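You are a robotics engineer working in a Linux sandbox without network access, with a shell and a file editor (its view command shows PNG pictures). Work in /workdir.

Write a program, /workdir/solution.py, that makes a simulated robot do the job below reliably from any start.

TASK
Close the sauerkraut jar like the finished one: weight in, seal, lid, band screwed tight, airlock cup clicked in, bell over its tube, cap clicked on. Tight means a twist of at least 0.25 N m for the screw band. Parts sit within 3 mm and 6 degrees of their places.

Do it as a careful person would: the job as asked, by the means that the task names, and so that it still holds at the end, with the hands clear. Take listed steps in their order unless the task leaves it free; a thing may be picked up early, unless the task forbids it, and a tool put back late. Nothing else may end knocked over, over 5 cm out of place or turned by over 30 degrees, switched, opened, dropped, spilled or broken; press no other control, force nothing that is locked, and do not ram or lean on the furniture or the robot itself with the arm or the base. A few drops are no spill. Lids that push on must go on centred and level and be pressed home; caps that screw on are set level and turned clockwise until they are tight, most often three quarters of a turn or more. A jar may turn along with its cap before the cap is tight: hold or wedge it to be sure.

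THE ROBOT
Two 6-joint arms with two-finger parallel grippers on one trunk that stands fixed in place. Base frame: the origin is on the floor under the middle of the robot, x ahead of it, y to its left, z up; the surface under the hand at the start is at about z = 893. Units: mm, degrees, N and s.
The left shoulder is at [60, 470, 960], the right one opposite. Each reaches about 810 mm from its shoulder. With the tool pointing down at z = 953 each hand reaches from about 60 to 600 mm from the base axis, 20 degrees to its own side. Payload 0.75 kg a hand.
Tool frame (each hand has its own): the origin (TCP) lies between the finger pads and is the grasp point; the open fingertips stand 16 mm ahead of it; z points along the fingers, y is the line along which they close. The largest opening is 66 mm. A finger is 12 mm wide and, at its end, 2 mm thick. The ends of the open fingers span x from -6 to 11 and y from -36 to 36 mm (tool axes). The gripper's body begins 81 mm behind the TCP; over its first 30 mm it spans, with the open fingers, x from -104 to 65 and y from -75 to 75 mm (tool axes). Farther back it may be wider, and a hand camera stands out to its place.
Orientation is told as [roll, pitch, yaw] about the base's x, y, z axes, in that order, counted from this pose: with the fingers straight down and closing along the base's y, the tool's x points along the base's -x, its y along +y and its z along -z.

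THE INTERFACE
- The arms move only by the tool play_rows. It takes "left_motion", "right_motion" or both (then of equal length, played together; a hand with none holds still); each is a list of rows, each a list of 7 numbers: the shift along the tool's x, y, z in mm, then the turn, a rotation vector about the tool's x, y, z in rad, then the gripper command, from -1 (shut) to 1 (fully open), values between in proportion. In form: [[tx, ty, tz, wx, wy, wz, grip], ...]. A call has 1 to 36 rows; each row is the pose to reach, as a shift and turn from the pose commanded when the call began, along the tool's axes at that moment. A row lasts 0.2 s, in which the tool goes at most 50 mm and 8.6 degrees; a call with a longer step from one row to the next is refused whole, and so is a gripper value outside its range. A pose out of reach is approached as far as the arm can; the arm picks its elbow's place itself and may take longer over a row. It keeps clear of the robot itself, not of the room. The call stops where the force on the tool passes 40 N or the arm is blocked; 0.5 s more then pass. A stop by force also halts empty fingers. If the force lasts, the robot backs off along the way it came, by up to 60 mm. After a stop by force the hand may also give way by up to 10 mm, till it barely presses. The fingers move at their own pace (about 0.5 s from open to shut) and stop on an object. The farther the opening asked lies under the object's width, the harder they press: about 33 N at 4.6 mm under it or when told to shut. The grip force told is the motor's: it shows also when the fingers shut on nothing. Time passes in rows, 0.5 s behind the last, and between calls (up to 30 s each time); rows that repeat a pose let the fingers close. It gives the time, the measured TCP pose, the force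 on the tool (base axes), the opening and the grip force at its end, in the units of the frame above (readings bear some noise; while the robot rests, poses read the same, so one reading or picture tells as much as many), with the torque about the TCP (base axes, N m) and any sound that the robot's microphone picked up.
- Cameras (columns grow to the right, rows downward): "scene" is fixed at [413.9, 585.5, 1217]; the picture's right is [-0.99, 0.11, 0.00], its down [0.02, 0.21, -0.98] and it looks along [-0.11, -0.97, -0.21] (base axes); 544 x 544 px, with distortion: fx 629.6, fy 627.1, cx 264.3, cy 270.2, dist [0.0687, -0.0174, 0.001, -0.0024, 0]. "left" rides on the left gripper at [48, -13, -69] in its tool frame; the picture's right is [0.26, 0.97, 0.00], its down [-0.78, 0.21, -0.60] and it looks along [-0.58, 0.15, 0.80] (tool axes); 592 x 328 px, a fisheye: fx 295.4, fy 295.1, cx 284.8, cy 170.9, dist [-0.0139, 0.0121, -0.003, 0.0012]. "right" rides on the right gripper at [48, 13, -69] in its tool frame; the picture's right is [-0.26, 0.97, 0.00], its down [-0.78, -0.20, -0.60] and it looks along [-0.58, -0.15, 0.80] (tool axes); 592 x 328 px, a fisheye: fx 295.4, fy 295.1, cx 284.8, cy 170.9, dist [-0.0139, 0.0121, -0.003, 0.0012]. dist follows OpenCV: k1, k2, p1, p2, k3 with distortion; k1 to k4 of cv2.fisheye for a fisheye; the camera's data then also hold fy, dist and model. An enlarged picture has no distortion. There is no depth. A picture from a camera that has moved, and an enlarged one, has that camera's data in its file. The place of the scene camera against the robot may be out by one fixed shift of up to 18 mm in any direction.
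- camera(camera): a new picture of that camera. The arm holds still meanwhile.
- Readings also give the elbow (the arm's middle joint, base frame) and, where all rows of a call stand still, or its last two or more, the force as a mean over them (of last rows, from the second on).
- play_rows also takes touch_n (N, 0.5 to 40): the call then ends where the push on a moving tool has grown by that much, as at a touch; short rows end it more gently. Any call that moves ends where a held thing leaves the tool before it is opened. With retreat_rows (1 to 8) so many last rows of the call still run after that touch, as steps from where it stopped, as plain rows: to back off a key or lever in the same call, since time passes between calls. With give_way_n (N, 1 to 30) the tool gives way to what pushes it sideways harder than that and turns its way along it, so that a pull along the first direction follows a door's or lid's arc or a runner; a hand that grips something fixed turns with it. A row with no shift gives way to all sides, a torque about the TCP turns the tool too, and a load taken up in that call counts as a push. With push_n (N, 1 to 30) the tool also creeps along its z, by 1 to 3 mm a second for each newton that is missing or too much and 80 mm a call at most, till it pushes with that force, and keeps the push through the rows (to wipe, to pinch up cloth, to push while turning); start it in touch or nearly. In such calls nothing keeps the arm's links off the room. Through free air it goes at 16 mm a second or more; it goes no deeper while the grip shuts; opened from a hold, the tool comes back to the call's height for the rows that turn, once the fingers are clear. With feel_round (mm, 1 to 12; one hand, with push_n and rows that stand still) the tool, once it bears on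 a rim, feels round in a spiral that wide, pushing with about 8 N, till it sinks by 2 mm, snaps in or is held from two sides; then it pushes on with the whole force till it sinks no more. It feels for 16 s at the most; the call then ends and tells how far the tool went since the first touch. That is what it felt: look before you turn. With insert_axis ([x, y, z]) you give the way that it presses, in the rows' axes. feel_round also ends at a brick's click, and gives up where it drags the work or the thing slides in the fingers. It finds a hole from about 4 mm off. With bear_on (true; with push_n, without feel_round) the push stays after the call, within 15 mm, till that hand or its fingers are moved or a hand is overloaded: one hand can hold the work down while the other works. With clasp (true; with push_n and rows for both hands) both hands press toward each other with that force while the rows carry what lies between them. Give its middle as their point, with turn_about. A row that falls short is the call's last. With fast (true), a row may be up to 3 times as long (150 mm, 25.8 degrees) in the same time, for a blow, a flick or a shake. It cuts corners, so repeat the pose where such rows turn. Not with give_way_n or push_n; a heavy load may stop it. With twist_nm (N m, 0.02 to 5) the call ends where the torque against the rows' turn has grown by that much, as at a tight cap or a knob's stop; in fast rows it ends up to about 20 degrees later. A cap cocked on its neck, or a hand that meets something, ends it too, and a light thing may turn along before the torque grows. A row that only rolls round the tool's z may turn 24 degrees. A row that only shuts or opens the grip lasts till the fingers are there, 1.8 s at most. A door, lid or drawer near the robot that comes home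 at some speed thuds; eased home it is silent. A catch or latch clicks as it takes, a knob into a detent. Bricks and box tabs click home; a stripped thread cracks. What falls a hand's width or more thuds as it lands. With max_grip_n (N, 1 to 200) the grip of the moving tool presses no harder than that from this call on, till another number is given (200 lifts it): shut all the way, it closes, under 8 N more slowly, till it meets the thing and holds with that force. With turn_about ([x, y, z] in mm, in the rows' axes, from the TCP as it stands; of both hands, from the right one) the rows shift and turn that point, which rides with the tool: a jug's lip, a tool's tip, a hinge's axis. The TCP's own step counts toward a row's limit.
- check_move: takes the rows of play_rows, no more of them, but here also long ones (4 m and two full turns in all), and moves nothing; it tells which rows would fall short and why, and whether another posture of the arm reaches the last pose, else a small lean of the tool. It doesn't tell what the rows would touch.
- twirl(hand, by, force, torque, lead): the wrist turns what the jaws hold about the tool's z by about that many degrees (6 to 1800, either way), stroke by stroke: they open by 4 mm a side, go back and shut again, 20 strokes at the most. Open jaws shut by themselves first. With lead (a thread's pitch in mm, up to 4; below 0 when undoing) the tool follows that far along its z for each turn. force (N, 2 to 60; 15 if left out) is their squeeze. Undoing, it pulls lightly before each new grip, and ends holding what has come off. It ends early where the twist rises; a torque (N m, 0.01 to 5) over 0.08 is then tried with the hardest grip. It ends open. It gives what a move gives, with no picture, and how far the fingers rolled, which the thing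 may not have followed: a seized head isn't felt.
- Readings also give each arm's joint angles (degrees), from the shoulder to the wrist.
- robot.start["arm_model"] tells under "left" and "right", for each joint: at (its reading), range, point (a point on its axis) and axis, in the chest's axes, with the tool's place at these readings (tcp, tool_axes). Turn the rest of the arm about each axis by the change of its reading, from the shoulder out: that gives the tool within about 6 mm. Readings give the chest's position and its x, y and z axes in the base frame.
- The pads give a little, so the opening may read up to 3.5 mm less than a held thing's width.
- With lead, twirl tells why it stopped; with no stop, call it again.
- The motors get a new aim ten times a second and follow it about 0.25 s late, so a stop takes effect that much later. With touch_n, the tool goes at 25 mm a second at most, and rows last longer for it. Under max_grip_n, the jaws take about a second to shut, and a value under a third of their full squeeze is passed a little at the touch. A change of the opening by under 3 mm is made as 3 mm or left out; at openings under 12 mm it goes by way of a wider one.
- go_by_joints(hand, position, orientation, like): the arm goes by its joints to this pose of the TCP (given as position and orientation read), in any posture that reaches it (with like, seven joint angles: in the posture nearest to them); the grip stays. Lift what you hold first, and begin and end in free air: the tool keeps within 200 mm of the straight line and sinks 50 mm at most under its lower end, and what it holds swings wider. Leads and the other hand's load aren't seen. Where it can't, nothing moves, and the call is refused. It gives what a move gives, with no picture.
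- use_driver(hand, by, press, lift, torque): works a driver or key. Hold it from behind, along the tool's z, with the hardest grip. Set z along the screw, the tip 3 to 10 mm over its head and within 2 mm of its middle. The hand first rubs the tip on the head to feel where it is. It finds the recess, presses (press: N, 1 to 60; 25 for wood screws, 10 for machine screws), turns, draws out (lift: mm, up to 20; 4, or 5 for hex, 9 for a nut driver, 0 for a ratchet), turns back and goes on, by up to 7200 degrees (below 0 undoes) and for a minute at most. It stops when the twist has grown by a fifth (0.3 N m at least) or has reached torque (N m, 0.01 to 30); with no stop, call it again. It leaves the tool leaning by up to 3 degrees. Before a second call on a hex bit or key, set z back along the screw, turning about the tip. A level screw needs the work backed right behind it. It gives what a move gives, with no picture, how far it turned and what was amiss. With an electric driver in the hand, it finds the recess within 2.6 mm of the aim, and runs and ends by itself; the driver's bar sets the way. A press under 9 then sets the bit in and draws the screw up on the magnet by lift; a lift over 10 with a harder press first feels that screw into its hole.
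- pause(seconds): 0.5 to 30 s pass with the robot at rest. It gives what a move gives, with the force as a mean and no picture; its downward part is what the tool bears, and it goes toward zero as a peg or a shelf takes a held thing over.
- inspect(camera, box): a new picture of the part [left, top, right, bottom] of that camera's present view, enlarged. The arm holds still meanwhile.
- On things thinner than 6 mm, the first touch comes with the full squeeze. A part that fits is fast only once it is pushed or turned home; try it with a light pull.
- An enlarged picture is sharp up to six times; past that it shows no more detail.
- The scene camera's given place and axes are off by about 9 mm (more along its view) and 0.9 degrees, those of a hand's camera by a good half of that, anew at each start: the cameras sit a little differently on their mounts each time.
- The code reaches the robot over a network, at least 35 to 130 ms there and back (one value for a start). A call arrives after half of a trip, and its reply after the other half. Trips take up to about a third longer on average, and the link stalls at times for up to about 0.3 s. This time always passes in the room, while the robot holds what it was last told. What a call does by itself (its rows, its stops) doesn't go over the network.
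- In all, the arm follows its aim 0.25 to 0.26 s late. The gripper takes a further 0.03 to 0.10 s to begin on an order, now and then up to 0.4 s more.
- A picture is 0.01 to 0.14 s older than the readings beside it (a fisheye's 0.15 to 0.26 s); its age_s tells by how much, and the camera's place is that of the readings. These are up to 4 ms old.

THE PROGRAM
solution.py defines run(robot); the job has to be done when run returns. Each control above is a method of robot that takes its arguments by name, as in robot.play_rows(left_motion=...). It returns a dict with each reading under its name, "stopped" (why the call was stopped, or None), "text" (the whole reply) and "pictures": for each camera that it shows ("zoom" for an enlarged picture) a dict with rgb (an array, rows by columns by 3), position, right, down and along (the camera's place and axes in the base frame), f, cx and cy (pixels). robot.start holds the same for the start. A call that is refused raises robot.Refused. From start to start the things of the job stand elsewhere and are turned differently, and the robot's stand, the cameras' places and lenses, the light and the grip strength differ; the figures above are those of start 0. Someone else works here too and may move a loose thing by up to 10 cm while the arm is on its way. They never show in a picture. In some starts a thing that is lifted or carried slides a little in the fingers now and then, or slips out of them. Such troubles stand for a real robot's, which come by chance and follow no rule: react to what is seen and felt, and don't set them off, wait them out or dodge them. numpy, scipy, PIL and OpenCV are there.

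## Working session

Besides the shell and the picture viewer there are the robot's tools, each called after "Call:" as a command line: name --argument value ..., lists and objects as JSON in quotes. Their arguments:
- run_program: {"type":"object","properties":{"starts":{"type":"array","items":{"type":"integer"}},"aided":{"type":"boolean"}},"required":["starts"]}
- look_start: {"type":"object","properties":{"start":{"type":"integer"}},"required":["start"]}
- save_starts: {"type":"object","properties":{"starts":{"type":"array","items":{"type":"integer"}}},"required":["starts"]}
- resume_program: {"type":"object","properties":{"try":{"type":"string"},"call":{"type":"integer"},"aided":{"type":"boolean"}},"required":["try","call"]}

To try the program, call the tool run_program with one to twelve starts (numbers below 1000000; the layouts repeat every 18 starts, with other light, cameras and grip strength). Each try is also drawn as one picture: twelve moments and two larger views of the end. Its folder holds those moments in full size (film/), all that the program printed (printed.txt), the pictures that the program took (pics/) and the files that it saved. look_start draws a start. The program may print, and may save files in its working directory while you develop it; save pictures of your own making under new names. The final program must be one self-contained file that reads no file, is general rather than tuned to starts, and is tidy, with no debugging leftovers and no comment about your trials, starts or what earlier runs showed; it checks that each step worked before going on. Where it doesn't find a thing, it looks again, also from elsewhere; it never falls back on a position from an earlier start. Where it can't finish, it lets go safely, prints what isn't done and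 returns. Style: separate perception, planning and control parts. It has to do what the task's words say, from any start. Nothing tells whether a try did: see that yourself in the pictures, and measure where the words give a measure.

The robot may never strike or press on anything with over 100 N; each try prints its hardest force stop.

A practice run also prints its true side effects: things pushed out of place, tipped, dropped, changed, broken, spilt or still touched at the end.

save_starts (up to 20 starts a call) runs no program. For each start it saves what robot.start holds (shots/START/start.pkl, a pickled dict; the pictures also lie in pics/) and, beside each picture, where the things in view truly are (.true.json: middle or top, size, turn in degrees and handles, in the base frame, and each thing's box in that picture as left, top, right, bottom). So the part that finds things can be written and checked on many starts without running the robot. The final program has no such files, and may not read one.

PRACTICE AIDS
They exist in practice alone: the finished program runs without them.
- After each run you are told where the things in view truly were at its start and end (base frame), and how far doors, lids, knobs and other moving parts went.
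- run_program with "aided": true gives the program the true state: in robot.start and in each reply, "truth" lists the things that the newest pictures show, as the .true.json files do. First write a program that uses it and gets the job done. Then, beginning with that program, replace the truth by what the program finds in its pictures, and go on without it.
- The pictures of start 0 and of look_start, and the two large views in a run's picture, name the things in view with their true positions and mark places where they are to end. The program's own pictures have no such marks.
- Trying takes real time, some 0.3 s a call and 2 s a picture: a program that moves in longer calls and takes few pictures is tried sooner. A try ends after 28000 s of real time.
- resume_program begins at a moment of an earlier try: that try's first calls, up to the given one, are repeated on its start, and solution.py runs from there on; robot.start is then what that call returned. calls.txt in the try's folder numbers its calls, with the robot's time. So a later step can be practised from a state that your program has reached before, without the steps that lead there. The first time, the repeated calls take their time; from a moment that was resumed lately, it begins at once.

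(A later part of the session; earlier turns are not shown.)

```bash
cd /workdir; cat src/c_perception.py | head -330
```

```text
# ================================================================ perception

class View:
    """An enlarged (pinhole) picture, with the pose of its camera."""

    def __init__(self, picture, pose, white=1.0):
        self.rgb = np.asarray(picture["rgb"], np.uint8)
        self.f, self.centre = picture["f"], np.array([picture["cx"], picture["cy"]])
        self.pose, self.white = pose, white
        self.size = np.array(self.rgb.shape[1::-1])
        self.smooth = cv2.GaussianBlur(self.rgb.astype(np.float32), (0, 0), 0.9)
        self.maps = {}

    def project(self, points):
        q = self.pose.local(points)
        return self.centre + self.f * q[..., :2] / np.maximum(q[..., 2:], 1e-3)

    def rays(self, pixels):
        q = (np.asarray(pixels, float) - self.centre) / self.f
        return unit(np.concatenate([q, np.ones(q.shape[:-1] + (1,))], -1)) @ self.pose.R.T

    def inside(self, pixels, margin=0):
        return np.all((pixels >= margin) & (pixels <= self.size - 1 - margin), axis=-1)

    def sample(self, image, pixels):
        pixels = np.asarray(pixels, np.float32)
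        return cv2.remap(image, pixels[..., 0], pixels[..., 1], cv2.INTER_LINEAR, borderMode=cv2.BORDER_REPLICATE)

    def cast(self):
        """The picture's colour cast, from its bright, nearly grey pixels; None if it has too few."""
        pixels = self.smooth[::4, ::4].reshape(-1, 3)
        top = pixels.max(1)
        grey = pixels[(top > 110) & (top < 248) & (pixels.min(1) > 0.75 * top)]
        return np.median(grey / grey.mean(1, keepdims=True), axis=0) if len(grey) > 1500 else None

    def likeness(self, colour):
        """Per pixel, from 0 to 1, how well it fits a part's colour."""
        if "hsv" not in self.maps:
            balanced = np.minimum(self.smooth / (255 * self.white), 0.98 / np.max(self.white))
            self.maps["hsv"] = cv2.cvtColor(balanced.astype(np.float32), cv2.COLOR_RGB2HSV)
        if colour not in self.maps:
            hue, saturation, value = COLOURS[colour]
            h, s, v = cv2.split(self.maps["hsv"])
            fit = within(s, *saturation, 0.35 * saturation[0] or 0.08) * within(np.minimum(v, 1), *value, 0.08)
            if hue:
                fit *= within((h - np.mean(hue) + 180) % 360 - 180, -np.ptp(hue) / 2, np.ptp(hue) / 2, 6)
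            self.maps[colour] = fit.astype(np.float32)
        return self.maps[colour]


class WideView(View):
    """A whole fisheye picture."""

    def __init__(self, picture, pose, white=1.0):
        super().__init__(picture, pose, white)
        self.dist = picture["dist"]

    def project(self, points):
        return fisheye_pixels(self.pose.local(points), self.f, self.centre, self.dist)

    def rays(self, pixels):
        q = (np.asarray(pixels, float) - self.centre) / self.f
        angle = bent = np.linalg.norm(q, axis=-1, keepdims=True)
        for _ in range(3):
            angle = bent / fisheye_gain(angle, self.dist)
        return np.concatenate([unit(q) * np.sin(angle), np.cos(angle)], -1) @ self.pose.R.T

    def shown(self):
        """The pixels that are clear of the fingers."""
        return ~self.covered([self.fingers], 2)

    def read(self, image, points):
        """An image's values where these points (rows by columns by 3) fall in it; zero outside it."""
        pixels = self.project(points).astype(np.float32)
        return cv2.remap(image.astype(np.float32), pixels[..., 0], pixels[..., 1], cv2.INTER_LINEAR)

    def covered(self, things, grow):
        """The pixels that these things cover, or nearly."""
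        grid = np.mgrid[:self.size[0]:3, :self.size[1]:3].T + 1
        rays, depth = self.rays(grid.reshape(-1, 2)), np.full(grid.size // 2, np.inf)
        for thing in things:
            depth = np.minimum(depth, thing.depth(self.pose.p[None], rays, clear=True))
        mask = cv2.dilate(np.isfinite(depth).reshape(grid.shape[:2]).astype(np.uint8), np.ones((2 * grow + 1,) * 2))
        return np.kron(mask, np.ones((3, 3), np.uint8))[:self.size[1], :self.size[0]] > 0


def fisheye_gain(angle, dist):
    square = np.minimum(angle, 1.2) ** 2
    return 1 + square * (dist[0] + square * (dist[1] + square * (dist[2] + square * dist[3])))


def fisheye_pixels(points, f, centre, dist):
    off_axis = np.hypot(points[..., 0], points[..., 1]) + 1e-9
    angle = np.arctan2(off_axis, points[..., 2])
    return centre + points[..., :2] * (f * angle * fisheye_gain(angle, dist) / off_axis)[..., None]


def within(x, low, high, soft):
    return np.clip(np.minimum(x - low, high - x) / soft + 1, 0, 1)


class Blocks:
    """Convex blocks, each given by its corners."""

    def __init__(self, pose, blocks):
        self.planes = [ConvexHull(pose.apply(corners)).equations - (0, 0, 0, 0.7) for corners in blocks]

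    def contains(self, points):
        return np.any([np.all(points @ planes[:, :3].T + planes[:, 3] < 0, axis=-1) for planes in self.planes], axis=0)

    def depth(self, origins, directions, clear=False):
        depth = np.full(len(directions), np.inf)
        for planes in self.planes:
            slope = directions @ planes[:, :3].T
            t = -(origins @ planes[:, :3].T + planes[:, 3]) / np.where(np.abs(slope) < 1e-9, 1e-9, slope)
            enter, leave = np.where(slope < 0, t, 0).max(1), np.where(slope >= 0, t, np.inf).min(1)
            depth = np.where(enter < leave, np.minimum(depth, enter), depth)
        return depth


def nearest(things, eye, directions, clear=False):
    """How far rays go before one of these things stops them."""
    return np.min([np.full(len(directions), np.inf)] + [thing.depth(eye[None], directions, clear) for thing in things], axis=0)


class Outline:
    """The edge points of a body that a view should show."""

    def __init__(self, view, body, others, spacing=7):
        frame, eye = body.frame(), view.pose.p
        step = max(0.7, spacing * np.linalg.norm(body.point(body.height) - eye) / view.f)
        rows = []
        for k, shape in enumerate(body.shapes):
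            points, tangents, outward, faces, contour, ids = shape.edges(frame.local(eye), step)
            rows.append((frame.apply(points), tangents @ frame.R.T, outward @ frame.R.T,
                         np.array(shape.colours, "U8")[faces], contour, ids + np.sign(ids + .5) * 100 * k))
        points, tangents, outward, colours, contour, ids = (np.concatenate(part) for part in zip(*rows))
        pixels = view.project(points)
        along = unit(view.project(points + 0.01 * tangents) - pixels)
        normals = np.c_[-along[:, 1], along[:, 0]]
        normals *= np.where(np.sum(normals * (view.project(points + 0.01 * outward) - pixels), 1) < 0, -1, 1)[:, None]
        lifted = points + 0.25 * outward - eye
        keep = view.inside(pixels, 4) & (view.pose.local(points)[:, 2] > 10)
        keep &= nearest([body, *others], eye, unit(lifted)) > np.linalg.norm(lifted, axis=1) - 0.3
        border = contour & np.isinf(body.depth(eye[None], view.rays(pixels + 3 * normals), clear=True))
        self.points, self.pixels, self.normals, self.colours, self.border, self.ids = (
            part[keep] for part in (points, pixels, normals, colours, border, ids))


def edge_peaks(view, pixels, normals, reach, faint=0.035):
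    """Edges that cross the lines through these pixels: offsets (px), trust from 0 to 1, and the lines' pixels."""
    steps = np.arange(-reach - 2, reach + 3)
    lines = pixels[:, None] + steps[None, :, None] * normals[:, None]
    along = np.c_[-normals[:, 1], normals[:, 0]][:, None]
    strips = [np.log(view.sample(view.smooth, lines + k * along) + 20) for k in (-3, -1.5, 0, 1.5, 3)]
    mean = np.mean(strips, axis=0)
    contrast = np.linalg.norm(mean[:, 2:] - mean[:, :-2], axis=2)
    sideways = np.linalg.norm(strips[4] - strips[0], axis=2)[:, 1:-1] / 3
    strength = np.maximum(contrast - sideways, 0) * view.inside(lines[:, 1:-1], 1)
    before, here, after = strength[:, :-2], strength[:, 1:-1], strength[:, 2:]
    offsets = steps[2:-2] + np.clip(0.5 * (before - after) / np.minimum(before - 2 * here + after, -1e-6), -1, 1)
    return offsets, ((here >= before) & (here > after)) * here ** 2 / (here ** 2 + faint ** 2), lines[:, 2:-2]


def likeliest(offsets, trust):
    """Of the edges on each line, the best one near the line's middle."""
    reach = offsets.shape[1] // 2
    best = np.argmax(trust * np.exp(-0.5 * (np.arange(-reach, reach + 1) / (0.6 * reach)) ** 2), axis=1)
    rows = np.arange(len(best))
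    return offsets[rows, best], trust[rows, best]


def find_edges(view, outline, reach):
    """For each outline point, the offset to the likeliest edge of the right colour, and the trust in it."""
    faint = np.where(outline.colours == "ice", 0.018, 0.035)[:, None]
    offsets, trust, lines = edge_peaks(view, outline.pixels, outline.normals, reach, faint)
    for colour in set(outline.colours) - {"glass"}:
        rows, floor = outline.colours == colour, 0.6 if colour == "ice" else 0.1
        inner, outer = (view.sample(view.likeness(colour), lines[rows] + k * outline.normals[rows][:, None])
                        for k in (-3, 3))
        trust[rows] *= np.where(outline.border[rows][:, None], (floor + (1 - floor) * inner) * (1 - 0.6 * outer),
                                0.6 * (floor + (1 - floor) * np.maximum(inner, outer)))
    return likeliest(offsets, trust)


def offset_rates(view, points, normals):
    """How fast each point's picture moves along its normal (px) as the point moves (mm)."""
    q = view.pose.local(points)
    rates = np.c_[normals, -np.sum(normals * q[:, :2], 1) / q[:, 2]] * view.f / q[:, 2:]
    return rates @ view.pose.R.T


def robust_step(rates, offsets, trust, reach, prior, back):
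    """The change of parameters that best explains edge offsets, and its covariance."""
    change, noise = np.zeros(rates.shape[1]), 0.7 + 0.6 * reach
    for scale in (reach, 0.6 * reach, 0.4 * reach, 0.3 * reach):
        weight = trust / (1 + ((offsets - rates @ change) / scale) ** 2) ** 2 / noise ** 2
        matrix = rates.T @ (rates * weight[:, None]) + prior
        change = np.linalg.solve(matrix, rates.T @ (weight * offsets) + prior @ back)
    return change, np.linalg.inv(matrix)


class Fit(Body):
    """A body as found in a view, with the share of its outline that the picture bears out."""
    support, score, seen, cov = 0.0, 0.0, 0, 1e4 * np.eye(5)

    def good(self, support=0.45):
        return self.support > support and self.seen >= 20


class Doubt:
    """How far a guess may be off: shifts (mm) along some axes and turns (degrees) about them."""

    def __init__(self, shift, tilt, axes=np.eye(3)):
        self.shift = axes @ np.diag(np.broadcast_to(shift, 3) ** -2.0) @ axes.T
        self.tilt = axes @ np.diag(np.radians(np.broadcast_to(tilt, 3)) ** -2.0) @ axes.T

    def weights(self, sideways):
        return block_diag(self.shift, sideways.T @ self.tilt @ sideways)


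def refine(view, guess, doubt, others=(), start=None, reaches=(16, 12, 8, 6, 4, 3, 3)):
    """Fit a body's pose to the edges in a view. The guess serves as a prior."""
    fit = Fit(guess.shapes, (start or guess).base, (start or guess).axis)
    for reach in reaches:
        outline = Outline(view, fit, others)
        if len(outline.points) < 12:
            return Fit(fit.shapes, fit.base, fit.axis)
        offsets, trust = find_edges(view, outline, reach)
        pivot, sideways = fit.pivot(), np.array(across(fit.axis)).T
        rates = offset_rates(view, outline.points, outline.normals)
        rates = np.c_[rates, np.cross(outline.points - pivot, rates) @ sideways]
        back = np.r_[guess.pivot() - pivot, np.cross(fit.axis, guess.axis) @ sideways]
        change, cov = robust_step(rates, offsets, trust, reach, doubt.weights(sideways), back)
        moved = fit.placed(pivot + change[:3], turn(sideways @ change[3:]) @ fit.axis)
        fit = Fit(moved.shapes, moved.base, moved.axis)
        good = np.minimum(trust / 0.35, 1) * (np.abs(offsets - rates @ change) < 1.5)
        fit.seen, fit.score, fit.cov = int(outline.border.sum()), float(good.mean()), cov
        fit.support = float(good[outline.border].mean()) if fit.seen >= 12 else fit.score
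    return fit


def best_fit(view, guess, doubt, others=(), start=None, thorough=False):
    """Fit a body; if the fit is weak, or where asked, also from some places nearby."""
    scale = view.f / np.linalg.norm(guess.middle() - view.pose.p)
    reach = int(np.clip(3.5 * scale, 12, 26))
    best = refine(view, guess, doubt, others, start, (reach, 3 * reach // 4, reach // 2, 6, 4, 3, 3))
    if thorough or best.support < 0.6:
        along = unit(guess.middle() - view.pose.p)
        for way in (best.axis, unit(np.cross(best.axis, along) + 1e-6), 1.5 * along):
            for side in (-2, 2):
                fit = refine(view, guess, doubt, others, Body(best.shapes, best.base + side * way, best.axis), (8, 6, 4, 3, 3))
                best = max(best, fit, key=lambda entry: entry.score)
    return best


def acquire(view, guess, others=(), within_mm=25.0, scales=(0.88, 0.94, 1, 1.06, 1.13)):
    """Slide the body's silhouette over the picture to where its colours are; returns the match and the body there."""
    cell, eye = 6, view.pose.p
    count = view.size[0] // cell
    distance = np.linalg.norm(guess.middle() - eye)
    reach = int(np.ceil(within_mm * view.f / distance / cell))
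    pad = min(reach, count // 3)

    def grid(margin):
        return view.rays((np.mgrid[-margin:count + margin, -margin:count + margin].T.reshape(-1, 2) + 0.5) * cell - 0.5)

    shown, rays = (nearest(others, eye, grid(0)) > distance).reshape(count, count), grid(pad)
    shifts = np.mgrid[-reach:reach + 1, -reach:reach + 1].T
    best = (-np.inf, guess)
    for scale in scales:
        body = Body(guess.shapes, guess.base + (scale - 1) * (guess.middle() - eye), guess.axis)
        colours, score = body.colours_seen(eye, rays), 0
        for colour in set(colours) - {"", "white", "glass"}:
            mask = (colours == colour).reshape(count + 2 * pad, -1).astype(np.float32)
            rim = cv2.dilate(mask, np.ones((7, 7))) - mask
            fit = cv2.resize(view.likeness(colour)[:count * cell, :count * cell], (count, count),
                             interpolation=cv2.INTER_AREA)
            for evidence, template in ((2 * fit - 1, mask), (-fit, rim)):
                padded = np.pad(evidence * shown, reach + pad).astype(np.float32)
                score = score + cv2.matchTemplate(padded, template, cv2.TM_CCORR)
        score = score - 0.05 * np.abs(score).max() * (np.sum(shifts ** 2, -1) / reach ** 2 + ((scale - 1) / 0.15) ** 2)
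        at = np.unravel_index(np.argmax(score), score.shape)
        if score[at] > best[0]:
            moved = eye + view.rays(view.project(body.middle()) + cell * shifts[at]) * distance * scale
            best = (score[at], Body(guess.shapes, body.base + moved - body.middle(), guess.axis))
    return best


def presence(view, body, others):
    """How much of a body's silhouette has the body's colours; it tends to one where little of it is in sight."""
    pixels = np.mgrid[:view.size[0]:6, :view.size[1]:6].T.reshape(-1, 2)
    rays, eye = view.rays(pixels), view.pose.p
    colours = body.colours_seen(eye, rays)
    colours[nearest(others, eye, rays) < body.depth(eye[None], rays, clear=True)] = ""
    likeness = [view.likeness(colour)[tuple(pixels[colours == colour].T[::-1])] for colour in set(colours) - {"", "white", "glass"}]
    return float((np.concatenate([[], *likeness]).sum() + 30) / (sum(map(len, likeness)) + 30))


def plan_view(views, images, cells, height, blank):
    """The mean of these images over the views, on a level plane; it tends to blank where few views show a cell."""
    points, total, count = np.dstack([cells, np.full(cells.shape[:2], height)]), 0.5 * blank, 0.5
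    for view, image in zip(views, images):
        total, count = total + view.read(image * view.shown, points), count + view.read(view.shown, points)
    return (total / count).astype(np.float32)


def contrast(image, inner, outer):
    """For each pixel, the image's mean under one mask less its mean under another."""
    return cv2.filter2D(image, -1, (inner / inner.sum() - outer / outer.sum()).astype(np.float32))


def likely_places(views, name, cells, table):
    """Where a thing may stand on the table, going by patches of its colour; the likeliest place first."""
    colour, height, radius = PATCHES[name]
    share = plan_view(views, [view.likeness(colour) for view in views], cells, table + height, 0.0)
    bare = plan_view(views, [view.likeness("table") for view in views], cells, table + height, 0.5)
    gap = np.hypot(*np.mgrid[-16:17, -16:17]) * (cells[1, 0, 0] - cells[0, 0, 0])
    round_it = (gap > 1.2 * radius + 8) & (gap < 1.2 * radius + 22)
    score = contrast(share, gap < radius, round_it) * cv2.filter2D(bare, -1, round_it / round_it.sum())
    peaks = (score == ndimage.maximum_filter(score, 11)) & (score > 0.1)
    return [np.r_[place, table + height] for place in cells[peaks][np.argsort(-score[peaks])]]


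def find_waffle_iron(views, cells, table):
    """The waffle iron as blocks, or None. It is as pale as the table, so it is found by its dark handle."""
    cells = ndimage.zoom(cells, (2, 2, 1), order=1)
```

```bash
cd /workdir; cat src/c_perception.py | tail -n +331
```

```text
    values = [view.smooth.max(-1) for view in views]
    values = [np.minimum(value / np.percentile(value[view.shown], 80), 0.7) for view, value in zip(views, values)]
    light = plan_view(views, values, cells, table + HANDLE_HEIGHT, 0.5)
    best, grid = (0.1, None), (cells[1, 0, 0] - cells[0, 0, 0]) * np.mgrid[-28:29, -28:29].transpose(1, 2, 0)
    for heading in range(0, 360, 2):
        gap = np.linalg.norm((grid @ spin(UP, heading)[:2, :2])[:, :, None] - HANDLE_LINE, axis=-1).min(-1)
        score = contrast(light, (gap > 10) & (gap < 16), gap < 5)
        at = np.unravel_index(np.argmax(score), score.shape)
        if score[at] > best[0]:
            best = (score[at], Pose((*cells[at], table), spin(UP, heading)))
    trace("iron", best[0], best[1] and best[1].p, best[1] and heading_of(best[1].R[:, 0]))
    return best[1] and Blocks(best[1], WAFFLE_IRON)


def map_table(views, cells, heights, table, known):
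    """Which cells over the table are filled by things other than the known ones.

    A cell is free where the bare table is seen through it, and whatever fills a cell stands on the table."""
    iron = find_waffle_iron(views, cells, table)
    points = np.stack(np.broadcast_arrays(cells[..., :1], cells[..., 1:], table + heights), -1)
    bare, coloured = np.zeros((2, *points.shape[:3]), np.float32)
    for view in views:
        shown = view.shown & ~view.covered([*known, iron] if iron else known, 2)
        votes = shown * (view.likeness("table") - view.likeness("coloured"))
        votes = view.read(votes, points.reshape(len(points), -1, 3)).reshape(bare.shape)
        bare, coloured = bare + (votes > 0.5), coloured + (votes < -0.5)
    tally = np.cumsum(np.where((coloured >= 2) & (bare <= 0.2 * coloured), 1, -1), axis=2)
    tall = ndimage.grey_opening(np.where(tally.max(2) > 0, np.argmax(tally, axis=2) + 1, 0), size=5)
    filled = np.arange(len(heights)) < ndimage.grey_dilation(tall, size=3)[..., None]
    return filled | (iron.contains(points) if iron else False)


def fit_mount(shots, mount):
    """Where a hand's camera sits, from (view, opening) pairs of its fingertips; also the share of edges found."""
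    counts = (14, 1, 5, 14)
    runs = np.diff(FINGER_OUTLINE, axis=0)
    line = np.concatenate([corner + run * ((np.arange(n) + 0.5) / n)[:, None]
                           for corner, run, n in zip(FINGER_OUTLINE, runs, counts)])
    tangents = np.concatenate(both_fingers(np.repeat(runs, counts, axis=0), 0))
    sides = np.repeat([1, -1], len(line))[:, None]

    def outline(view, opening, pose):
        view.pose = pose
        points = np.concatenate(both_fingers(line, opening))
        pixels = view.project(points)
        along = unit(view.project(points + 0.01 * tangents) - pixels)
        return points, pixels, np.c_[-along[:, 1], along[:, 0]] * sides

    def darker_inside(view, pixels, normals, distance):
        inner, outer = (np.log(view.sample(view.smooth, pixels + k * normals).max(-1) + 20) for k in (-distance, distance))
        return np.clip(outer - inner, -0.6, 0.6) * view.inside(pixels, distance)

    shifts = np.mgrid[-18:18.1:1.5, -18:18.1:1.5, -15:16:3].reshape(3, -1).T
    score = 0
    for view, opening in shots:
        points, _, normals = outline(view, opening, mount)
        score = score + darker_inside(view, view.project(points - shifts[:, None]), normals, 8).mean(1)
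    pose, prior = mount.shifted(shifts[np.argmax(score)]), np.diag(np.r_[6, 6, 6, np.radians([0.4, 0.4, 0.4])] ** -2)
    for reach in (14, 10, 6, 4, 3, 3):
        rows = []
        for view, opening in shots:
            points, pixels, normals = outline(view, opening, pose)
            offsets, trust, lines = edge_peaks(view, pixels, normals, reach)
            offsets, trust = likeliest(offsets, trust * np.clip(darker_inside(view, lines, normals[:, None], 3) / 0.4, 0, 1))
            rates = offset_rates(view, points, normals)
            rows.append((-np.c_[rates, np.cross(points - pose.p, rates)], offsets, trust))
        rates, offsets, trust = (np.concatenate(part) for part in zip(*rows))
        change, _ = robust_step(rates, offsets, trust, reach, prior, np.r_[mount.p - pose.p, turn_of(mount.R @ pose.R.T)])
        pose = Pose(pose.p + change[:3], turn(change[3:]) @ pose.R)
    return pose, float(np.mean((trust > 0.4) & (np.abs(offsets) < 1.5)))


class Camera:
    """A hand's camera: its lens, its place on the tool, and the errors of the arm that carries it."""

    def __init__(self, start, hand, kinematics):
        self.lens, self.kinematics = start["pictures"][hand], kinematics
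        self.size = np.array(np.shape(self.lens["rgb"])[1::-1])
        self.nominal = read_pose(start, hand).inverse() @ camera_pose(self.lens)
        self.fitted = self.nominal
        self.errors = np.zeros(9)
        self.casts, self.mount_support = [], 0.0

    @property
    def offsets(self):
        """What each joint's reading lacks (degrees)."""
        return self.errors[:6]

    @property
    def mount(self):
        return self.fitted.turned(turn(np.radians(self.errors[6:])), FINGERTIPS)

    def white(self):
        return np.median(self.casts, axis=0) if self.casts else 1.0

    def pixels(self, tool, points):
        """Where points fall in the fisheye picture."""
        lens = self.lens
        return fisheye_pixels((tool @ self.mount).local(points), lens["f"], (lens["cx"], lens["cy"]), lens["dist"])

    def box(self, tool, points):
        """A square of the picture, clear of its far sides, that holds as much of these points as it can."""
        pixels = self.pixels(tool, points)
        low = np.array([self.size[0] / 2 - 0.72 * self.size[1], 0])
        first, last = (np.clip(p, low, self.size - low) for p in (pixels.min(0) - 4, pixels.max(0) + 4))
        side = int(np.clip(np.max(last - first), 64, self.size[1]))
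        corner = np.clip((first + last - side) / 2, low, self.size - low - side).astype(int)
        return [*corner.tolist(), *(corner + side).tolist()]

    def share_in_sight(self, tool, points, hiders):
        """The share of these points that are well inside the picture with nothing in front of them."""
        off_centre, eye = np.abs(self.pixels(tool, points) - self.size / 2), (tool @ self.mount).p
        clear = nearest(hiders, eye, unit(points - eye), clear=True) > np.linalg.norm(points - eye, axis=1)
        return float(np.mean(clear & np.all(off_centre < np.array([0.65, 0.46]) * self.size[1], axis=1)))

    def view(self, picture, opening, load, kind=View):
        view = kind(picture, None, self.white())
        view.angles = self.kinematics.solve(camera_pose(picture) @ self.nominal.inverse())[0]
        view.camera, view.opening, view.load = self, opening, load
        return self.locate(view)

    def locate(self, view):
        """Give a view the pose that follows from the present calibration."""
        view.tool = self.kinematics.pose(view.angles + self.offsets)
        view.pose, view.fingers = view.tool @ self.mount, Blocks(view.tool, both_fingers(FINGER_BLOCK, view.opening))
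        return view


class Calibration:
    """Estimates the arms' errors, the table's height and the places of upright things from all sightings of them."""
    ERROR_SD = np.array([1.0, 0.8, 0.8, 2.0, 2.0, 2.0, 0.3, 0.3, 0.3])

    def __init__(self, cameras, table):
        self.cameras, self.first_table, self.table = cameras, table, table
        self.marks, self.heights, self.sightings = [], [], []

    def new_mark(self, point, height, height_sd):
        """A fixed point of a thing, at about this height over the table."""
        self.marks.append(np.array(point, float))
        self.heights.append((height, height_sd))
        return len(self.marks) - 1

    def add(self, mark, view, fit, upright=True):
        R, distance = view.pose.R, np.linalg.norm(fit.pivot() - view.pose.p)
        cov = R.T @ (2 * fit.cov[:3, :3]) @ R + (0.5 ** 2 + (0.003 * distance) ** 2) * np.eye(3)
        point = view.pose.local(fit.pivot())
        cov += 0.008 ** 2 * np.outer(point, point)
        tilt = 2 * np.trace(fit.cov[3:, 3:]) + np.radians(0.4) ** 2 if upright else 1e6
        self.sightings.append((view.camera, view.angles, mark, point, R.T @ fit.axis, cov, tilt))

    def solve(self, rounds=1):
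        first = 9 * len(self.cameras) + 1
        for _ in range(rounds):
            size = first + 3 * len(self.marks)
            prior = np.r_[np.tile(self.ERROR_SD, len(self.cameras)), 4.0, np.full(size - first, 100.0)] ** -2.0
            matrix, pull = np.diag(prior), np.zeros(size)
            pull[:first] = prior[:first] * np.r_[-np.ravel([c.errors for c in self.cameras]), self.first_table - self.table]
            for k, (mark, (height, sd)) in enumerate(zip(self.marks, self.heights)):
                at, rate = [first - 1, first + 3 * k + 2], np.array([-1.0, 1.0])
                matrix[np.ix_(at, at)] += np.outer(rate, rate) / sd ** 2
                pull[at] -= rate * (mark[2] - self.table - height) / sd ** 2
            for camera, angles, mark, point, axis, cov, tilt in self.sightings:
                points, axes, tool = camera.kinematics.chain(angles + camera.offsets)
                pose = tool @ camera.mount
                point, axis = pose.apply(point), pose.R @ axis
                spins, pivots = np.radians(np.r_[axes, tool.R.T]), np.r_[points, [tool.apply(FINGERTIPS)] * 3]
                rates = np.c_[np.r_[np.cross(spins, point - pivots).T, np.cross(spins, axis).T[:2]], -np.eye(5, 3)]
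                miss, weight = np.r_[point - self.marks[mark], axis[:2]], np.eye(5) / tilt
                weight[:3, :3] = np.linalg.inv(pose.R @ cov @ pose.R.T)
                weight /= 1 + miss @ weight @ miss / 12
                at = np.r_[9 * self.cameras.index(camera) + np.arange(9), first + 3 * mark + np.arange(3)]
                matrix[np.ix_(at, at)] += rates.T @ weight @ rates
                pull[at] -= rates.T @ weight @ miss
            change = np.linalg.solve(matrix, pull)
            for k, camera in enumerate(self.cameras):
                camera.errors += change[9 * k:9 * k + 9]
            self.table += change[first - 1]
            for mark, shift in zip(self.marks, change[first:].reshape(-1, 3)):
                mark += shift


class Scene:
    """Where the things are, kept up to date from the hands' pictures."""

    def __init__(self, cameras, table):
        self.calibration = Calibration(cameras, table)
        self.shapes, self.bodies, self.marks, self.fitted = dict(SHAPES), {}, {}, {}

    @property
    def table(self):
        return self.calibration.table

    def forget(self, name):
        self.marks.pop(name, None)
        return self.bodies.pop(name, None)

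    def jar_shapes(self, without=None):
        """The jar with the parts that are on it. Those that lie loose inside are no guide to its place."""
        return SHAPES["jar"] + [SHAPES[part][0].raised(foot) for part, foot in self.fitted.items()
                                if part not in ("weight", "bell", without)]

    def add_to_jar(self, name, height):
        """From now on a part counts as a piece of the jar, with its foot at this height."""
        self.forget(name)
        self.fitted[name] = height
        self.shapes["jar"] = self.jar_shapes()
        self.bodies["jar"] = Body(self.shapes["jar"], self.forget("jar").base)

    def leeway(self, camera):
        """How far (mm) off a thing may appear to a camera, going by how well its arm is known so far."""
        return max(10.0, 40.0 - 4 * sum(sighting[0] is camera for sighting in self.calibration.sightings))

    def hiders(self, view, name, near):
        """What may hide a thing at a place from a view."""
        eye, things = view.pose.p, [view.fingers] + ([view.load.carried(view.tool)] if view.load else [])
        for other, body in self.bodies.items():
            apart = np.linalg.norm(np.cross(body.middle() - eye, unit(near.middle() - eye)))
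            if other != name and apart < body.radius + near.radius + (body.height + near.height) / 2 + 10:
                things.append(Body(self.jar_shapes(name), body.base) if other == "jar" else body)
        return things

    def in_sight(self, view, name, body):
        """Whether a wide view shows a body near its middle, with nothing known in front of it."""
        pixel, ray = view.project(body.pivot()), body.pivot() - view.pose.p
        return bool(view.inside(pixel, 18) and abs(pixel[0] - view.size[0] / 2) < 0.62 * view.size[1]
                    and nearest(self.hiders(view, name, body), view.pose.p, unit(ray)[None])[0] > np.linalg.norm(ray) < 520)

    def candidates(self, views, name, cells):
        """The likely places of a thing that are not taken by another."""
        return [place for place in likely_places(views, name, cells, self.table)
                if all(np.linalg.norm((place - body.middle())[:2]) > body.radius + 8 for body in self.bodies.values())]

    def measure(self, view, name, guess, spread):
        """Fit a thing that is within spread (mm) of a guess."""
        others, scales = self.hiders(view, name, guess), (1,) if name == "cup" else (0.88, 0.94, 1, 1.06, 1.13)
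        starts = [guess] + ([acquire(view, guess, others, spread, scales)[1]] if spread > 3 else [])
        doubt = Doubt((spread, spread, 1.5), (1, 1, 8)) if guess.lies() else Doubt(spread, 1.5 if name == "jar" else 4)
        fit = max((best_fit(view, guess, doubt, others, start, thorough=name == "cup") for start in starts),
                  key=lambda entry: entry.score)
        show(view, fit, others, name)
        return fit

    def identify(self, view, name, place):
        """Fit a thing that may rest on the table near a place, standing or, if it is the cup, lying."""
        shapes, leeway = self.shapes[name], self.leeway(view.camera)
        guesses = [Body(shapes, (*place[:2], self.table)).upper_part()]
        if name == "cup":
            lying = [Body(shapes, place - 38 * level(heading), level(heading)) for heading in range(0, 360, 10)]
            found = [acquire(view, guess, self.hiders(view, name, guess), 25, (1,)) for guess in lying]
            best = int(np.argmax([match for match, _ in found]))
            guesses = [found[k % 36][1] for k in (best, best + 18)]
            guesses = [Body(shapes, guess.base + (place[2] - guess.base[2]) * UP, guess.axis) for guess in guesses]
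        return max((self.measure(view, name, guess, leeway + 8) for guess in guesses), key=lambda fit: fit.score)

    def on_table(self, view, fit):
        """Whether a fit is good and has its thing resting on the table."""
        lowest = fit.middle()[2] - fit.radius if fit.lies() else fit.base[2]
        return fit.good(0.5 if fit.lies() else 0.6) and abs(lowest - self.table) < self.leeway(view.camera)

    def record(self, name, view, fit):
        """Take in a sighting of a thing on the table. One that has been moved counts as a new landmark."""
        body = Body(self.shapes[name], fit.base, fit.axis).placed(fit.pivot(), fit.axis * (1, 1, 0) if fit.lies() else UP)
        if name not in self.marks or np.linalg.norm(self.bodies[name].pivot() - fit.pivot()) > 1.2 * self.leeway(view.camera) - 6:
            height = body.radius if body.lies() else (body.pivot() - body.base)[2]
            self.marks[name] = self.calibration.new_mark(fit.pivot(), height, 1.0 if name == "jar" else 0.3)
        self.bodies[name] = body
        self.calibration.add(self.marks[name], view, fit, not body.lies())
        self.calibration.solve(2)
        for other, mark in self.marks.items():
            self.bodies[other] = self.bodies[other].placed(self.calibration.marks[mark], self.bodies[other].axis)

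    def local(self, body, view, fit):
        """A body as it lies for the arm in the posture of this view, which counts most nearby."""
        before = view.pose
        pivot = (view.camera.locate(view).pose @ before.inverse()).apply(fit.pivot())
        gain = np.linalg.inv(1.05 * np.eye(3) + 2 * fit.cov[:3, :3])
        return body.placed(body.pivot() + gain @ (pivot - body.pivot()), body.axis)
```

```bash
cd /workdir; cat src/d_planning.py
```

```text
# ================================================================ planning

class Space:
    """What an arm must keep clear of: the table, the scene's bodies, and a map of whatever else stands about."""
    CELL = 5.0
    CELLS = np.mgrid[152.5:850:CELL, -597.5:550:CELL].transpose(1, 2, 0)
    HEIGHTS = np.arange(2.5, 215, CELL)

    def __init__(self, scene):
        self.scene, self.bodies = scene, scene.bodies
        self.set_map(np.ones((*self.CELLS.shape[:2], len(self.HEIGHTS)), bool))

    def set_map(self, filled):
        """Take a map of the filled cells over the table. The table is sure to be there between the things on it."""
        free = np.pad(~filled, ((0, 0), (0, 0), (0, 16)), constant_values=True)
        free[0, 0, 0] = False
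        self.field = (self.CELL * (ndimage.distance_transform_edt(free) - 0.5)).astype(np.float32)
        if self.bodies:
            sides = ConvexHull(np.concatenate([body.hull()[:, :2] for body in self.bodies.values()])).equations
            self.bare = np.minimum(self.CELL * ndimage.distance_transform_edt(~filled.any(2)),
                                   25 - (self.CELLS @ sides[:, :2].T + sides[:, 2]).max(-1))

    @contextlib.contextmanager
    def supposing(self, **bodies):
        """For a while, have these bodies in the space."""
        actual, self.bodies = self.bodies, {**self.bodies, **bodies}
        try:
            yield
        finally:
            self.bodies = actual

    def distance(self, points, skip=()):
        """How near these points come to anything but the table and the skipped bodies."""
        cells = (points - np.r_[self.CELLS[0, 0], self.scene.table + self.HEIGHTS[0]]) / self.CELL
        least = min(60.0, ndimage.map_coordinates(self.field, cells.T, order=1, mode="nearest").min())
        for name, body in self.bodies.items():
            if name not in skip:
                offset = points - body.middle()
                along = offset @ body.axis
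                out = np.sqrt(np.maximum(np.sum(offset ** 2, 1) - along ** 2, 0)) - body.radius
                along = np.abs(along) - (body.height - body.low) / 2
                least = min(least, (np.hypot(np.maximum(out, 0), np.maximum(along, 0))
                                    + np.minimum(np.maximum(out, along), 0)).min())
        return float(least)

    def spots(self, radius, skip=()):
        """Places on the table with this much bare table all round, and how much each has."""
        cells, room = self.CELLS[::2, ::2].reshape(-1, 2), self.bare[::2, ::2].ravel()
        for name, body in self.bodies.items():
            if name not in skip:
                room = np.minimum(room, np.linalg.norm(cells - body.middle()[:2], axis=1) - footprint(body))
        return np.c_[cells, np.full(len(cells), self.scene.table)][room >= radius], room[room >= radius]

    def clearance(self, kinematics, angles, opening, target=(), load=None):
        """Room (mm) round an arm and its load. The fingers may touch the target bodies."""
        joints, _, tool = kinematics.chain(angles)
        hand, table = tool.apply(HAND_POINTS), self.scene.table
        forearm = joints[2] + np.linspace(0, 1, 10)[:, None] * (joints[4] - joints[2])
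        front = tool.apply(np.concatenate(both_fingers(FINGER_POINTS, opening) + ([load.hull()] if load else [])))
        room = min(self.distance(hand), self.distance(front, target), self.distance(forearm) - 32,
                   hand[:, 2].min() - table + 3)
        if target:
            return min(room, 8 * (front[:2 * len(FINGER_POINTS), 2].min() - table))
        return min(room, front[:, 2].min() - table)


def footprint(body):
    """The radius of the table that a body takes up."""
    return np.hypot(body.radius, body.lies() * body.height / 2)


# ---------------------------------------------------------------- routes

def within_reach(kinematics, pose):
    """Joint angles for a pose, drawn in toward the shoulder as far as that takes."""
    wrist = pose.apply(kinematics.wrist) - kinematics.shoulder
    reach, limit = np.hypot(*wrist[:2]), np.sqrt(max((kinematics.span - 12) ** 2 - wrist[2] ** 2, 150 ** 2))
    if reach > limit:
        pose = pose.shifted((limit / reach - 1) * wrist * (1, 1, 0))
    low, high = kinematics.range.T
    return np.clip(kinematics.solve(pose)[0], np.maximum(low + 4, (-180, -180, -180, -180, 14, -180)), high - 4)


def joint_line(kinematics, start, goal, shift=30.0):
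    """Evenly spaced joint angles from start to goal, the first left out."""
    coarse = [kinematics.pose(start + share * (goal - start)) for share in np.linspace(0, 1, 5)]
    gaps = np.array([a.gap(b) for a, b in zip(coarse, coarse[1:])]).max(0) * 4
    count = int(max(1, np.ceil(gaps[0] / shift), np.ceil(gaps[1] / 7), np.ceil(np.abs(goal - start).max() / 9)))
    return [start + k / count * (goal - start) for k in range(1, count + 1)]


def plan_route(space, kinematics, start, goal, opening, load=None):
    """Joint angles that lead from start to goal over the things in between; None if no way is found."""
    def room(angles):
        return space.clearance(kinematics, angles, opening, load=load)

    def raised(angles, height):
        pose = kinematics.pose(angles)
        return within_reach(kinematics, pose.shifted(max(height - pose.p[2], 30) * UP))

    ends = [(kinematics.pose(angles), room(angles) - 2.5) for angles in (start, goal)]

    def clear(corners, margin):
        """Whether a way has the margin; near its ends it may have as little room as they have."""
        for a, b in zip(corners, corners[1:]):
            for angles in joint_line(kinematics, a, b, 14.0):
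                pose = kinematics.pose(angles)
                if room(angles) < min([margin] + [there + 0.005 * margin * np.dot(end.gap(pose), (1, 2)) for end, there in ends]):
                    return False
        return True

    def way_up(angles, margin):
        """From an end to where the tool can rise: the end alone, or with a step back from under something."""
        pose = kinematics.pose(angles)
        if clear([angles, raised(angles, pose.p[2] + 90)], margin):
            return [angles]
        return [angles, within_reach(kinematics, pose @ Pose((0, 0, -75)))]

    lower = min(end.p[2] for end, _ in ends)
    for margin in (22, 12, 5) if room(goal) > 0 else ():
        out, home = way_up(start, margin), way_up(goal, margin)[::-1]
        ways = [[start, goal]] + [out + [raised(out[-1], lower + lift), raised(home[0], lower + lift)] + home
                                  for lift in (40, 80, 120, 160, 200, 250)]
        for corners in ways:
            if clear(corners, margin):
                return [angles for a, b in zip(corners, corners[1:]) for angles in joint_line(kinematics, a, b)]
    return None


def posture_cost(space, kinematics, poses, openings, target, load=None):
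    """Low where the poses are well within reach and have room; infinite where they don't."""
    ease = min(kinematics.ease(pose) for pose in poses)
    if ease < 0:
        return np.inf
    room = np.inf
    for pose, opening in zip(poses, np.broadcast_to(openings, len(poses))):
        room = min(room, space.clearance(kinematics, kinematics.solve(pose)[0], opening, target, load))
        if room < 2.5:
            return np.inf
    return 0.4 * max(25 - ease, 0) + 0.12 * max(20 - room, 0) ** 2


def cheapest(entries):
    """Those of these (cost, ...) entries that can be done, the cheapest first."""
    return sorted((entry for entry in entries if np.isfinite(entry[0])), key=lambda entry: entry[0])


# ---------------------------------------------------------------- places to look from

OVERHEAD = 1155.0


def survey_poses(arm):
    """Poses high over the table from which a hand's camera sees it from several sides."""
    for x, y, lean, roll in ((450, 110, 32, 150), (590, 90, 50, 160), (560, 260, 40, 160), (540, 400, 36, 160),
                             (330, 340, 4, 0), (260, 200, 0, 0), (330, 60, 20, 0)):
        place = np.array([x, y * arm.side, OVERHEAD])
        yield Pose(place, tool_axes(heading_of(place - arm.kinematics.shoulder), lean, roll * arm.side))


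def plan_overlooks(space, arms, place):
    """(arm, pose) for a few clear views of a place from high above, each from another side."""
    found, chosen = [], []
    for arm, swing, lean, roll in itertools.product(arms, (-35, 0, 35), range(0, 61, 12), (-150, -90, 0, 90, 150)):
        axes = tool_axes(heading_of(place - arm.kinematics.shoulder) + swing, lean, roll)
        along, eye = axes @ arm.camera.mount.R[:, 2], axes @ arm.camera.mount.p
        if angle_between(along, -UP) < 55:
            pose = Pose(place - eye - along * (place[2] - eye[2] - OVERHEAD) / along[2], axes)
            sight_line = place + np.linspace(0.2, 1, 16)[:, None] * (pose.p + eye - place)
            cost = posture_cost(space, arm.kinematics, [pose], FULL_OPENING, ()) + 0.3 * angle_between(along, -UP)
            found.append((cost + max(25 - space.distance(sight_line), 0) + 0.01 * arm.pose.gap(pose)[0], arm, pose))
    for _, arm, pose in cheapest(found):
        if all(np.linalg.norm(pose.p - other.p) > 110 for _, other in chosen):
            chosen.append((arm, pose))
    return chosen


# ---------------------------------------------------------------- grasps

class Hold:
    """How a part is taken: its width there, the squeeze (N), the places along its axis and the tool's leans.

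    A hold aside from the axis takes a ring by its wall."""

    def __init__(self, width, squeeze, places, leans, aside=0.0, play=14.0):
        self.width, self.squeeze, self.places, self.leans, self.aside = width, squeeze, places, leans, aside
        self.opening = min(FULL_OPENING, width + play)


# For standing parts the place is the height of the fingertips; for lying ones the lean is toward the foot.
STANDING_HOLDS = {
    "weight": Hold(14.5, 25, [14], range(0, 37, 6)),
    "seal": Hold(8.6, 12, [3], range(0, 43, 6), aside=22.7),
    "lid": Hold(21.8, 20, [11], range(0, 49, 6)),
    "band": Hold(62.2, 25, [5], range(0, 49, 6)),
    "cup": Hold(34.0, 20, [48], range(0, 49, 6)),
    "bell": Hold(20.9, 12, [21], range(0, 49, 6)),
    "cap": Hold(39.8, 14, [3], range(0, 49, 6)),
}
LYING_HOLDS = {"cup": Hold(34.0, 20, [45, 35, 55], range(0, 49, 12))}
# Holds that serve only to shift a part on the table.
SHIFTING_HOLDS = {
    "weight": [Hold(14.5, 25, [14], range(42, 61, 6))],
    "lid": [Hold(21.8, 20, [11], range(54, 61, 6))],
    "band": [Hold(62.2, 25, [9], range(48, 61, 3))],
    "cup": [Hold(34.0, 20, [40, 28, 55], range(-48, 0, 12)), Hold(10.0, 20, [7.5], range(-48, 0, 12), play=9)],
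    "bell": [Hold(20.9, 12, [16], range(54, 67, 6))],
}
PAD = np.array([3.0, 0.0, 12.0])
TIP_CORNERS = np.array([(8.2, 0, 16), (-1.8, 0, 16)])
STAND_OFF = np.array([8.0, 0.0, -46.0])
CLOSE_OFF, CLOSE_OPENING = 0.45, 44.0


def resting_frame(body):
    """A frame at the foot of a thing on the table; it turns with a thing that lies."""
    return Pose(body.base, spin(UP, heading_of(body.axis) if body.lies() else 0))


def lowest_tip(axes):
    """The corner of the shut fingertips that is lowest with these tool axes."""
    return TIP_CORNERS[np.argmin(TIP_CORNERS @ axes[2])]


def upright_grasp(body, height, axes, aside=0.0):
    """The tool's pose for taking a standing part with these axes and the fingertips at this height."""
    pose = Pose(body.base - axes @ (PAD + (0, aside, 0)), axes)
    return pose.shifted((body.base[2] + height - pose.apply(lowest_tip(axes))[2]) * UP)


def grasp_groups(body, hold, outward):
    """Lists of (cost, pose) for taking a part; within a list it sits alike in the fingers."""
    for (rank, place), lean, side in itertools.product(enumerate(hold.places), hold.leans, (0, 180)):
        if body.lies():
            axes = tool_axes(heading_of(-body.axis), lean, side)
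            pose = Pose(body.point(place) - axes @ (PAD - (0, 0, 1)), axes)
            if body.distance(pose.apply(FINGER_POINTS + (0, hold.width / 2 + 1, 0))).min() > 0.8:
                yield [(2 * rank + 0.1 * abs(abs(lean) - 24) + 0.2 * abs(roll),
                        pose.turned(spin(body.axis, roll), body.base)) for roll in range(-40, 41, 8)]
        else:
            for aside in {hold.aside, -hold.aside}:
                yield [(0.25 * lean + 0.04 * abs(swing) + side / 18,
                        upright_grasp(body, place, tool_axes(outward + swing, lean, side), aside))
                       for swing in range(-120, 121, 15)]


def stand_off(pose, share=1.0):
    """The pose from which the tool comes to a grasp, with the part in view."""
    return pose @ Pose(share * STAND_OFF)


def load_pose(load, axes, foot):
    """The tool's pose, with axes near these, that has a load upright with its foot at a point."""
    axes = shortest_turn(axes @ load.axis, UP) @ axes
    return Pose(foot - axes @ load.base, axes)


def plan_settings(space, kinematics, load, axes, opening):
    """(cost, axes) for the headings in which a load, held with these tool axes, can be set on the jar."""
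    jar, found = space.bodies["jar"], []
    axes = load_pose(load, axes, jar.base).R
    outward = heading_of(jar.base - kinematics.shoulder) - heading_of(axes[:, 2] - 0.01 * axes[:, 0])
    for swing in range(-75, 76, 15):
        pose = load_pose(load, spin(UP, outward + swing) @ axes, jar.point(jar.height - 12))
        cost = posture_cost(space, kinematics, [pose, pose.shifted(40 * UP)], opening, ("jar",), load)
        found.append((cost + 0.05 * abs(swing), pose.R))
    return cheapest(found)


def plan_lookout(space, arm, axes):
    """A pose near the one for setting the load on, from which the camera has a good view of the jar's top."""
    jar, found = space.bodies["jar"], []
    points = jar.upper_part().hull()
    points = points[points[:, 2] > jar.base[2] + jar.height - 30]
    above, sideways = load_pose(arm.load, axes, jar.point(jar.height + 24)), unit(axes[:, 1] * (1, 1, 0))
    for pitch, back, aside in itertools.product((0, 15, 30), (0, 30, 60), (0, -36, 36)):
        pose = above.turned(spin(sideways, pitch), above.apply(arm.load.base))
        pose = pose.shifted(back * np.cross(UP, sideways) + aside * sideways)
        hiders = [Blocks(pose, both_fingers(FINGER_BLOCK, arm.width)), arm.load.carried(pose)]
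        cost = 40 * max(0.8 - arm.camera.share_in_sight(pose, points, hiders), 0) + 0.12 * pitch + 0.05 * (back + abs(aside))
        found.append((cost + posture_cost(space, arm.kinematics, [pose], arm.width, (), arm.load), pose))
    return next((pose for _, pose in cheapest(found)), above)


def release_height(jar, load, axes, opening, rest):
    """The lowest height of a load's foot at which the opened fingers are still clear of the jar."""
    fingers, height = np.concatenate(both_fingers(FINGER_POINTS, opening)), jar.height + 2
    while height > rest + 1 and jar.distance(load_pose(load, axes, jar.point(height - 0.5)).apply(fingers)).min() > 1.5:
        height -= 0.5
    return height


class Grasp:
    """A way to take a part, kept in the part's resting frame."""

    def __init__(self, arm, hold, body, pose):
        self.arm, self.hold, self.relative = arm, hold, resting_frame(body).inverse() @ pose

    def pose(self, body):
        return resting_frame(body) @ self.relative


def grasp_cost(space, kinematics, pose, hold, name):
    poses = [pose, stand_off(pose), stand_off(pose, CLOSE_OFF), pose.shifted(20 * UP)]
    openings = [hold.opening, FULL_OPENING, max(hold.opening, CLOSE_OPENING), hold.width]
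    return posture_cost(space, kinematics, poses, openings, (name,))


def plan_grasps(space, arms, name, for_jar):
    """(cost, grasp) for the ways to take a part, either to set it on the jar or just to shift it."""
    body, found = space.bodies[name], []
    holds = [(LYING_HOLDS if body.lies() else STANDING_HOLDS)[name]] + ([] if for_jar else SHIFTING_HOLDS.get(name, []))
    for arm, hold in itertools.product(arms, holds):
        kinematics = arm.kinematics
        for group in grasp_groups(body, hold, heading_of(body.base - kinematics.shoulder)):
            for cost, pose in cheapest((cost + grasp_cost(space, kinematics, pose, hold, name), pose) for cost, pose in group)[:1]:
                onward = plan_settings(space, kinematics, body.carried(pose.inverse()), pose.R, hold.opening) if for_jar else [(0,)]
                if onward:
                    found.append((cost + onward[0][0], Grasp(arm, hold, body, pose)))
    return cheapest(found)


def spread_out(spots, costs, count, apart):
    """The indices of the cheapest spots that lie some way apart."""
    taken = []
    for k in np.argsort(costs):
        if len(taken) < count and all(np.linalg.norm(spots[k] - spots[other]) > apart for other in taken):
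            taken.append(k)
    return taken


def plan_landings(space, name, grasp):
    """(cost, body, pose) for handy places on the table where a part taken with this grasp can be put down."""
    body, kinematics, found = space.bodies[name], grasp.arm.kinematics, []
    spots, room = space.spots(footprint(body) + 16, (name,))
    costs = (0.3 * np.maximum(75 - room, 0) + 0.01 * np.linalg.norm(spots - body.base, axis=1)
             + 0.08 * np.abs(np.linalg.norm((spots - kinematics.shoulder)[:, :2], axis=1) - 450))
    for k in spread_out(spots, costs, 10, 35):
        outward = heading_of(spots[k] - kinematics.shoulder) - heading_of(body.base - kinematics.shoulder)
        options = []
        for swing in range(-180, 180, 30):
            move = Pose().turned(spin(UP, outward + swing), body.middle()).shifted((spots[k] - body.middle()) * (1, 1, 0))
            there, pose = body.carried(move), move @ grasp.pose(body)
            cost = costs[k] + grasp_cost(space, kinematics, pose, grasp.hold, name) + 0.01 * abs(swing)
            if body.lies():
                cost += 0.08 * angle_between(there.axis, (kinematics.shoulder - spots[k]) * (1, 1, 0))
            options.append((cost, there, pose))
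        found += cheapest(options)[:1 + body.lies()]
    return cheapest(found)


def plan_stagings(space, arms, name):
    """(cost, grasp, pose) for shifting a part to a place from which it can be taken to the jar."""
    found = []
    for taking, grasp in plan_grasps(space, arms, name, False)[:4]:
        for landing, there, pose in plan_landings(space, name, grasp)[:4]:
            with space.supposing(**{name: there}):
                onward = plan_grasps(space, arms, name, True)
            if onward:
                found.append((taking + 0.3 * landing + onward[0][0], grasp, pose))
                if onward[0][0] < 14:
                    return cheapest(found)
    return cheapest(found)


# ---------------------------------------------------------------- screwing and pressing

NECK_HEIGHT = 98.0
NECK_HOLD = Hold(54.0, 200, [NECK_HEIGHT], ())
TURNING_HEIGHT = 20.0
ROLL_LIMIT = 160.0
CARRY_HEIGHTS = (14.0, 55.0)
# The space that the turning hand sweeps over the jar: radius, from height, to height.
SWEEP = ((46, 150, 199), (82, 199, 228), (121, 228, 400))


def turning_pose(kinematics, jar, foot):
    """The tool upright over the jar, rolled back for a stroke, to hold the band with its foot at this height."""
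    return Pose(jar.point(foot + TURNING_HEIGHT), tool_axes(heading_of(jar.base - kinematics.shoulder), 0, -ROLL_LIMIT))


def holding_pose(jar, axes):
    return Pose(jar.point(NECK_HEIGHT) - axes @ PAD, axes)


def cylinder(base, radius, low, high, axis=UP):
    return Body([Shape([(0, low), (radius, low), (radius, high), (0, high)], "glass")], base, axis)


def carry_poses(start, goal, height):
    return [start.shifted(height * UP), goal.shifted(height * UP)]


def plan_holding(space, holder, jar, there):
    """(cost, axes, axes there, carrying height) for taking the jar by its neck and holding it at a place."""
    kinematics, found = holder.kinematics, []
    sweep = {"sweep %d" % k: cylinder(there.base, *size) for k, size in enumerate(SWEEP)}
    for (lean, roll), swing in itertools.product(((90, 0), (84, 0), (72, 180)), range(-45, 46, 15)):
        start, goal = (holding_pose(body, tool_axes(heading_of(body.base - kinematics.shoulder) + swing, lean, roll))
                       for body in (jar, there))
        cost = 0.05 * abs(swing) + roll / 18 + posture_cost(space, kinematics, [start, stand_off(start)], FULL_OPENING, ("jar",))
        with space.supposing(jar=there, **sweep):
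            cost += posture_cost(space, kinematics, [goal, stand_off(goal)], FULL_OPENING, ("jar",))
        if np.isfinite(cost) and there is jar:
            found.append((cost, start.R, goal.R, 0.0))
        elif np.isfinite(cost):
            for height in CARRY_HEIGHTS:
                first, last = carry_poses(start, goal, height)
                way = [first.toward(last, share) for share in np.linspace(0, 1, 9)]
                with space.supposing(jar=cylinder(-UP, 1, 0, 1)):
                    carrying = posture_cost(space, kinematics, way, NECK_HOLD.width, ("jar",), jar.carried(start.inverse()))
                found.append((cost + carrying + 0.2 * height, start.R, goal.R, height))
    return cheapest(found)


def plan_screwing(space, arms):
    """(cost, turner, holder, place, plan of the hold) for screwing the band on, with the jar where it is or near by.

    The turning hand has to stand upright over the jar, which it can do only near its own shoulder."""
    jar, found = space.bodies["jar"], []
    spots, room = space.spots(jar.radius + 10, ("jar",))
    spots, room = np.r_[[jar.base], spots], np.r_[100, room]
    for turner, holder in (arms, arms[::-1]):
        hovers = (turning_pose(turner.kinematics, Body(jar.shapes, spot), RESTS["band"] + 35) for spot in spots)
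        ease, moved = np.array([turner.kinematics.ease(pose) for pose in hovers]), np.linalg.norm(spots - jar.base, axis=1)
        costs = 8 * (moved > 0) + 0.08 * moved + 0.3 * np.maximum(65 - room, 0) + np.where(ease < 2, np.inf, np.maximum(9 - ease, 0))
        for k in spread_out(spots, costs, 6, 22):
            if np.isfinite(costs[k]):
                there = Body(jar.shapes, spots[k]) if k else jar
                found += [(costs[k] + cost, turner, holder, there, hold) for cost, *hold in plan_holding(space, holder, jar, there)[:1]]
    return cheapest(found)


# Where the fingertips press on a part: the height over its foot, and how far apart they are.
PRESSES = {"seal": (9.5, 44.0), "lid": (8.0, 40.0), "cup": (52.5, 0.0), "cap": (12.0, 0.0)}


def pressing_pose(axes, point):
    return Pose(point - axes @ lowest_tip(axes), axes)


def plan_pressing(space, arms):
    """(cost, arm, axes) for pressing down on the middle of the jar's top with the shut fingertips."""
    jar, found = space.bodies["jar"], []
    for arm, lean in itertools.product(arms, range(12, 37, 3)):
        axes = tool_axes(heading_of(jar.base - arm.kinematics.shoulder), lean)
        poses = [pressing_pose(axes, jar.point(jar.height + gap)) for gap in (-15, 22)]
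        found.append((lean + posture_cost(space, arm.kinematics, poses, FULL_OPENING, ("jar",)), arm, axes))
    return cheapest(found)
```

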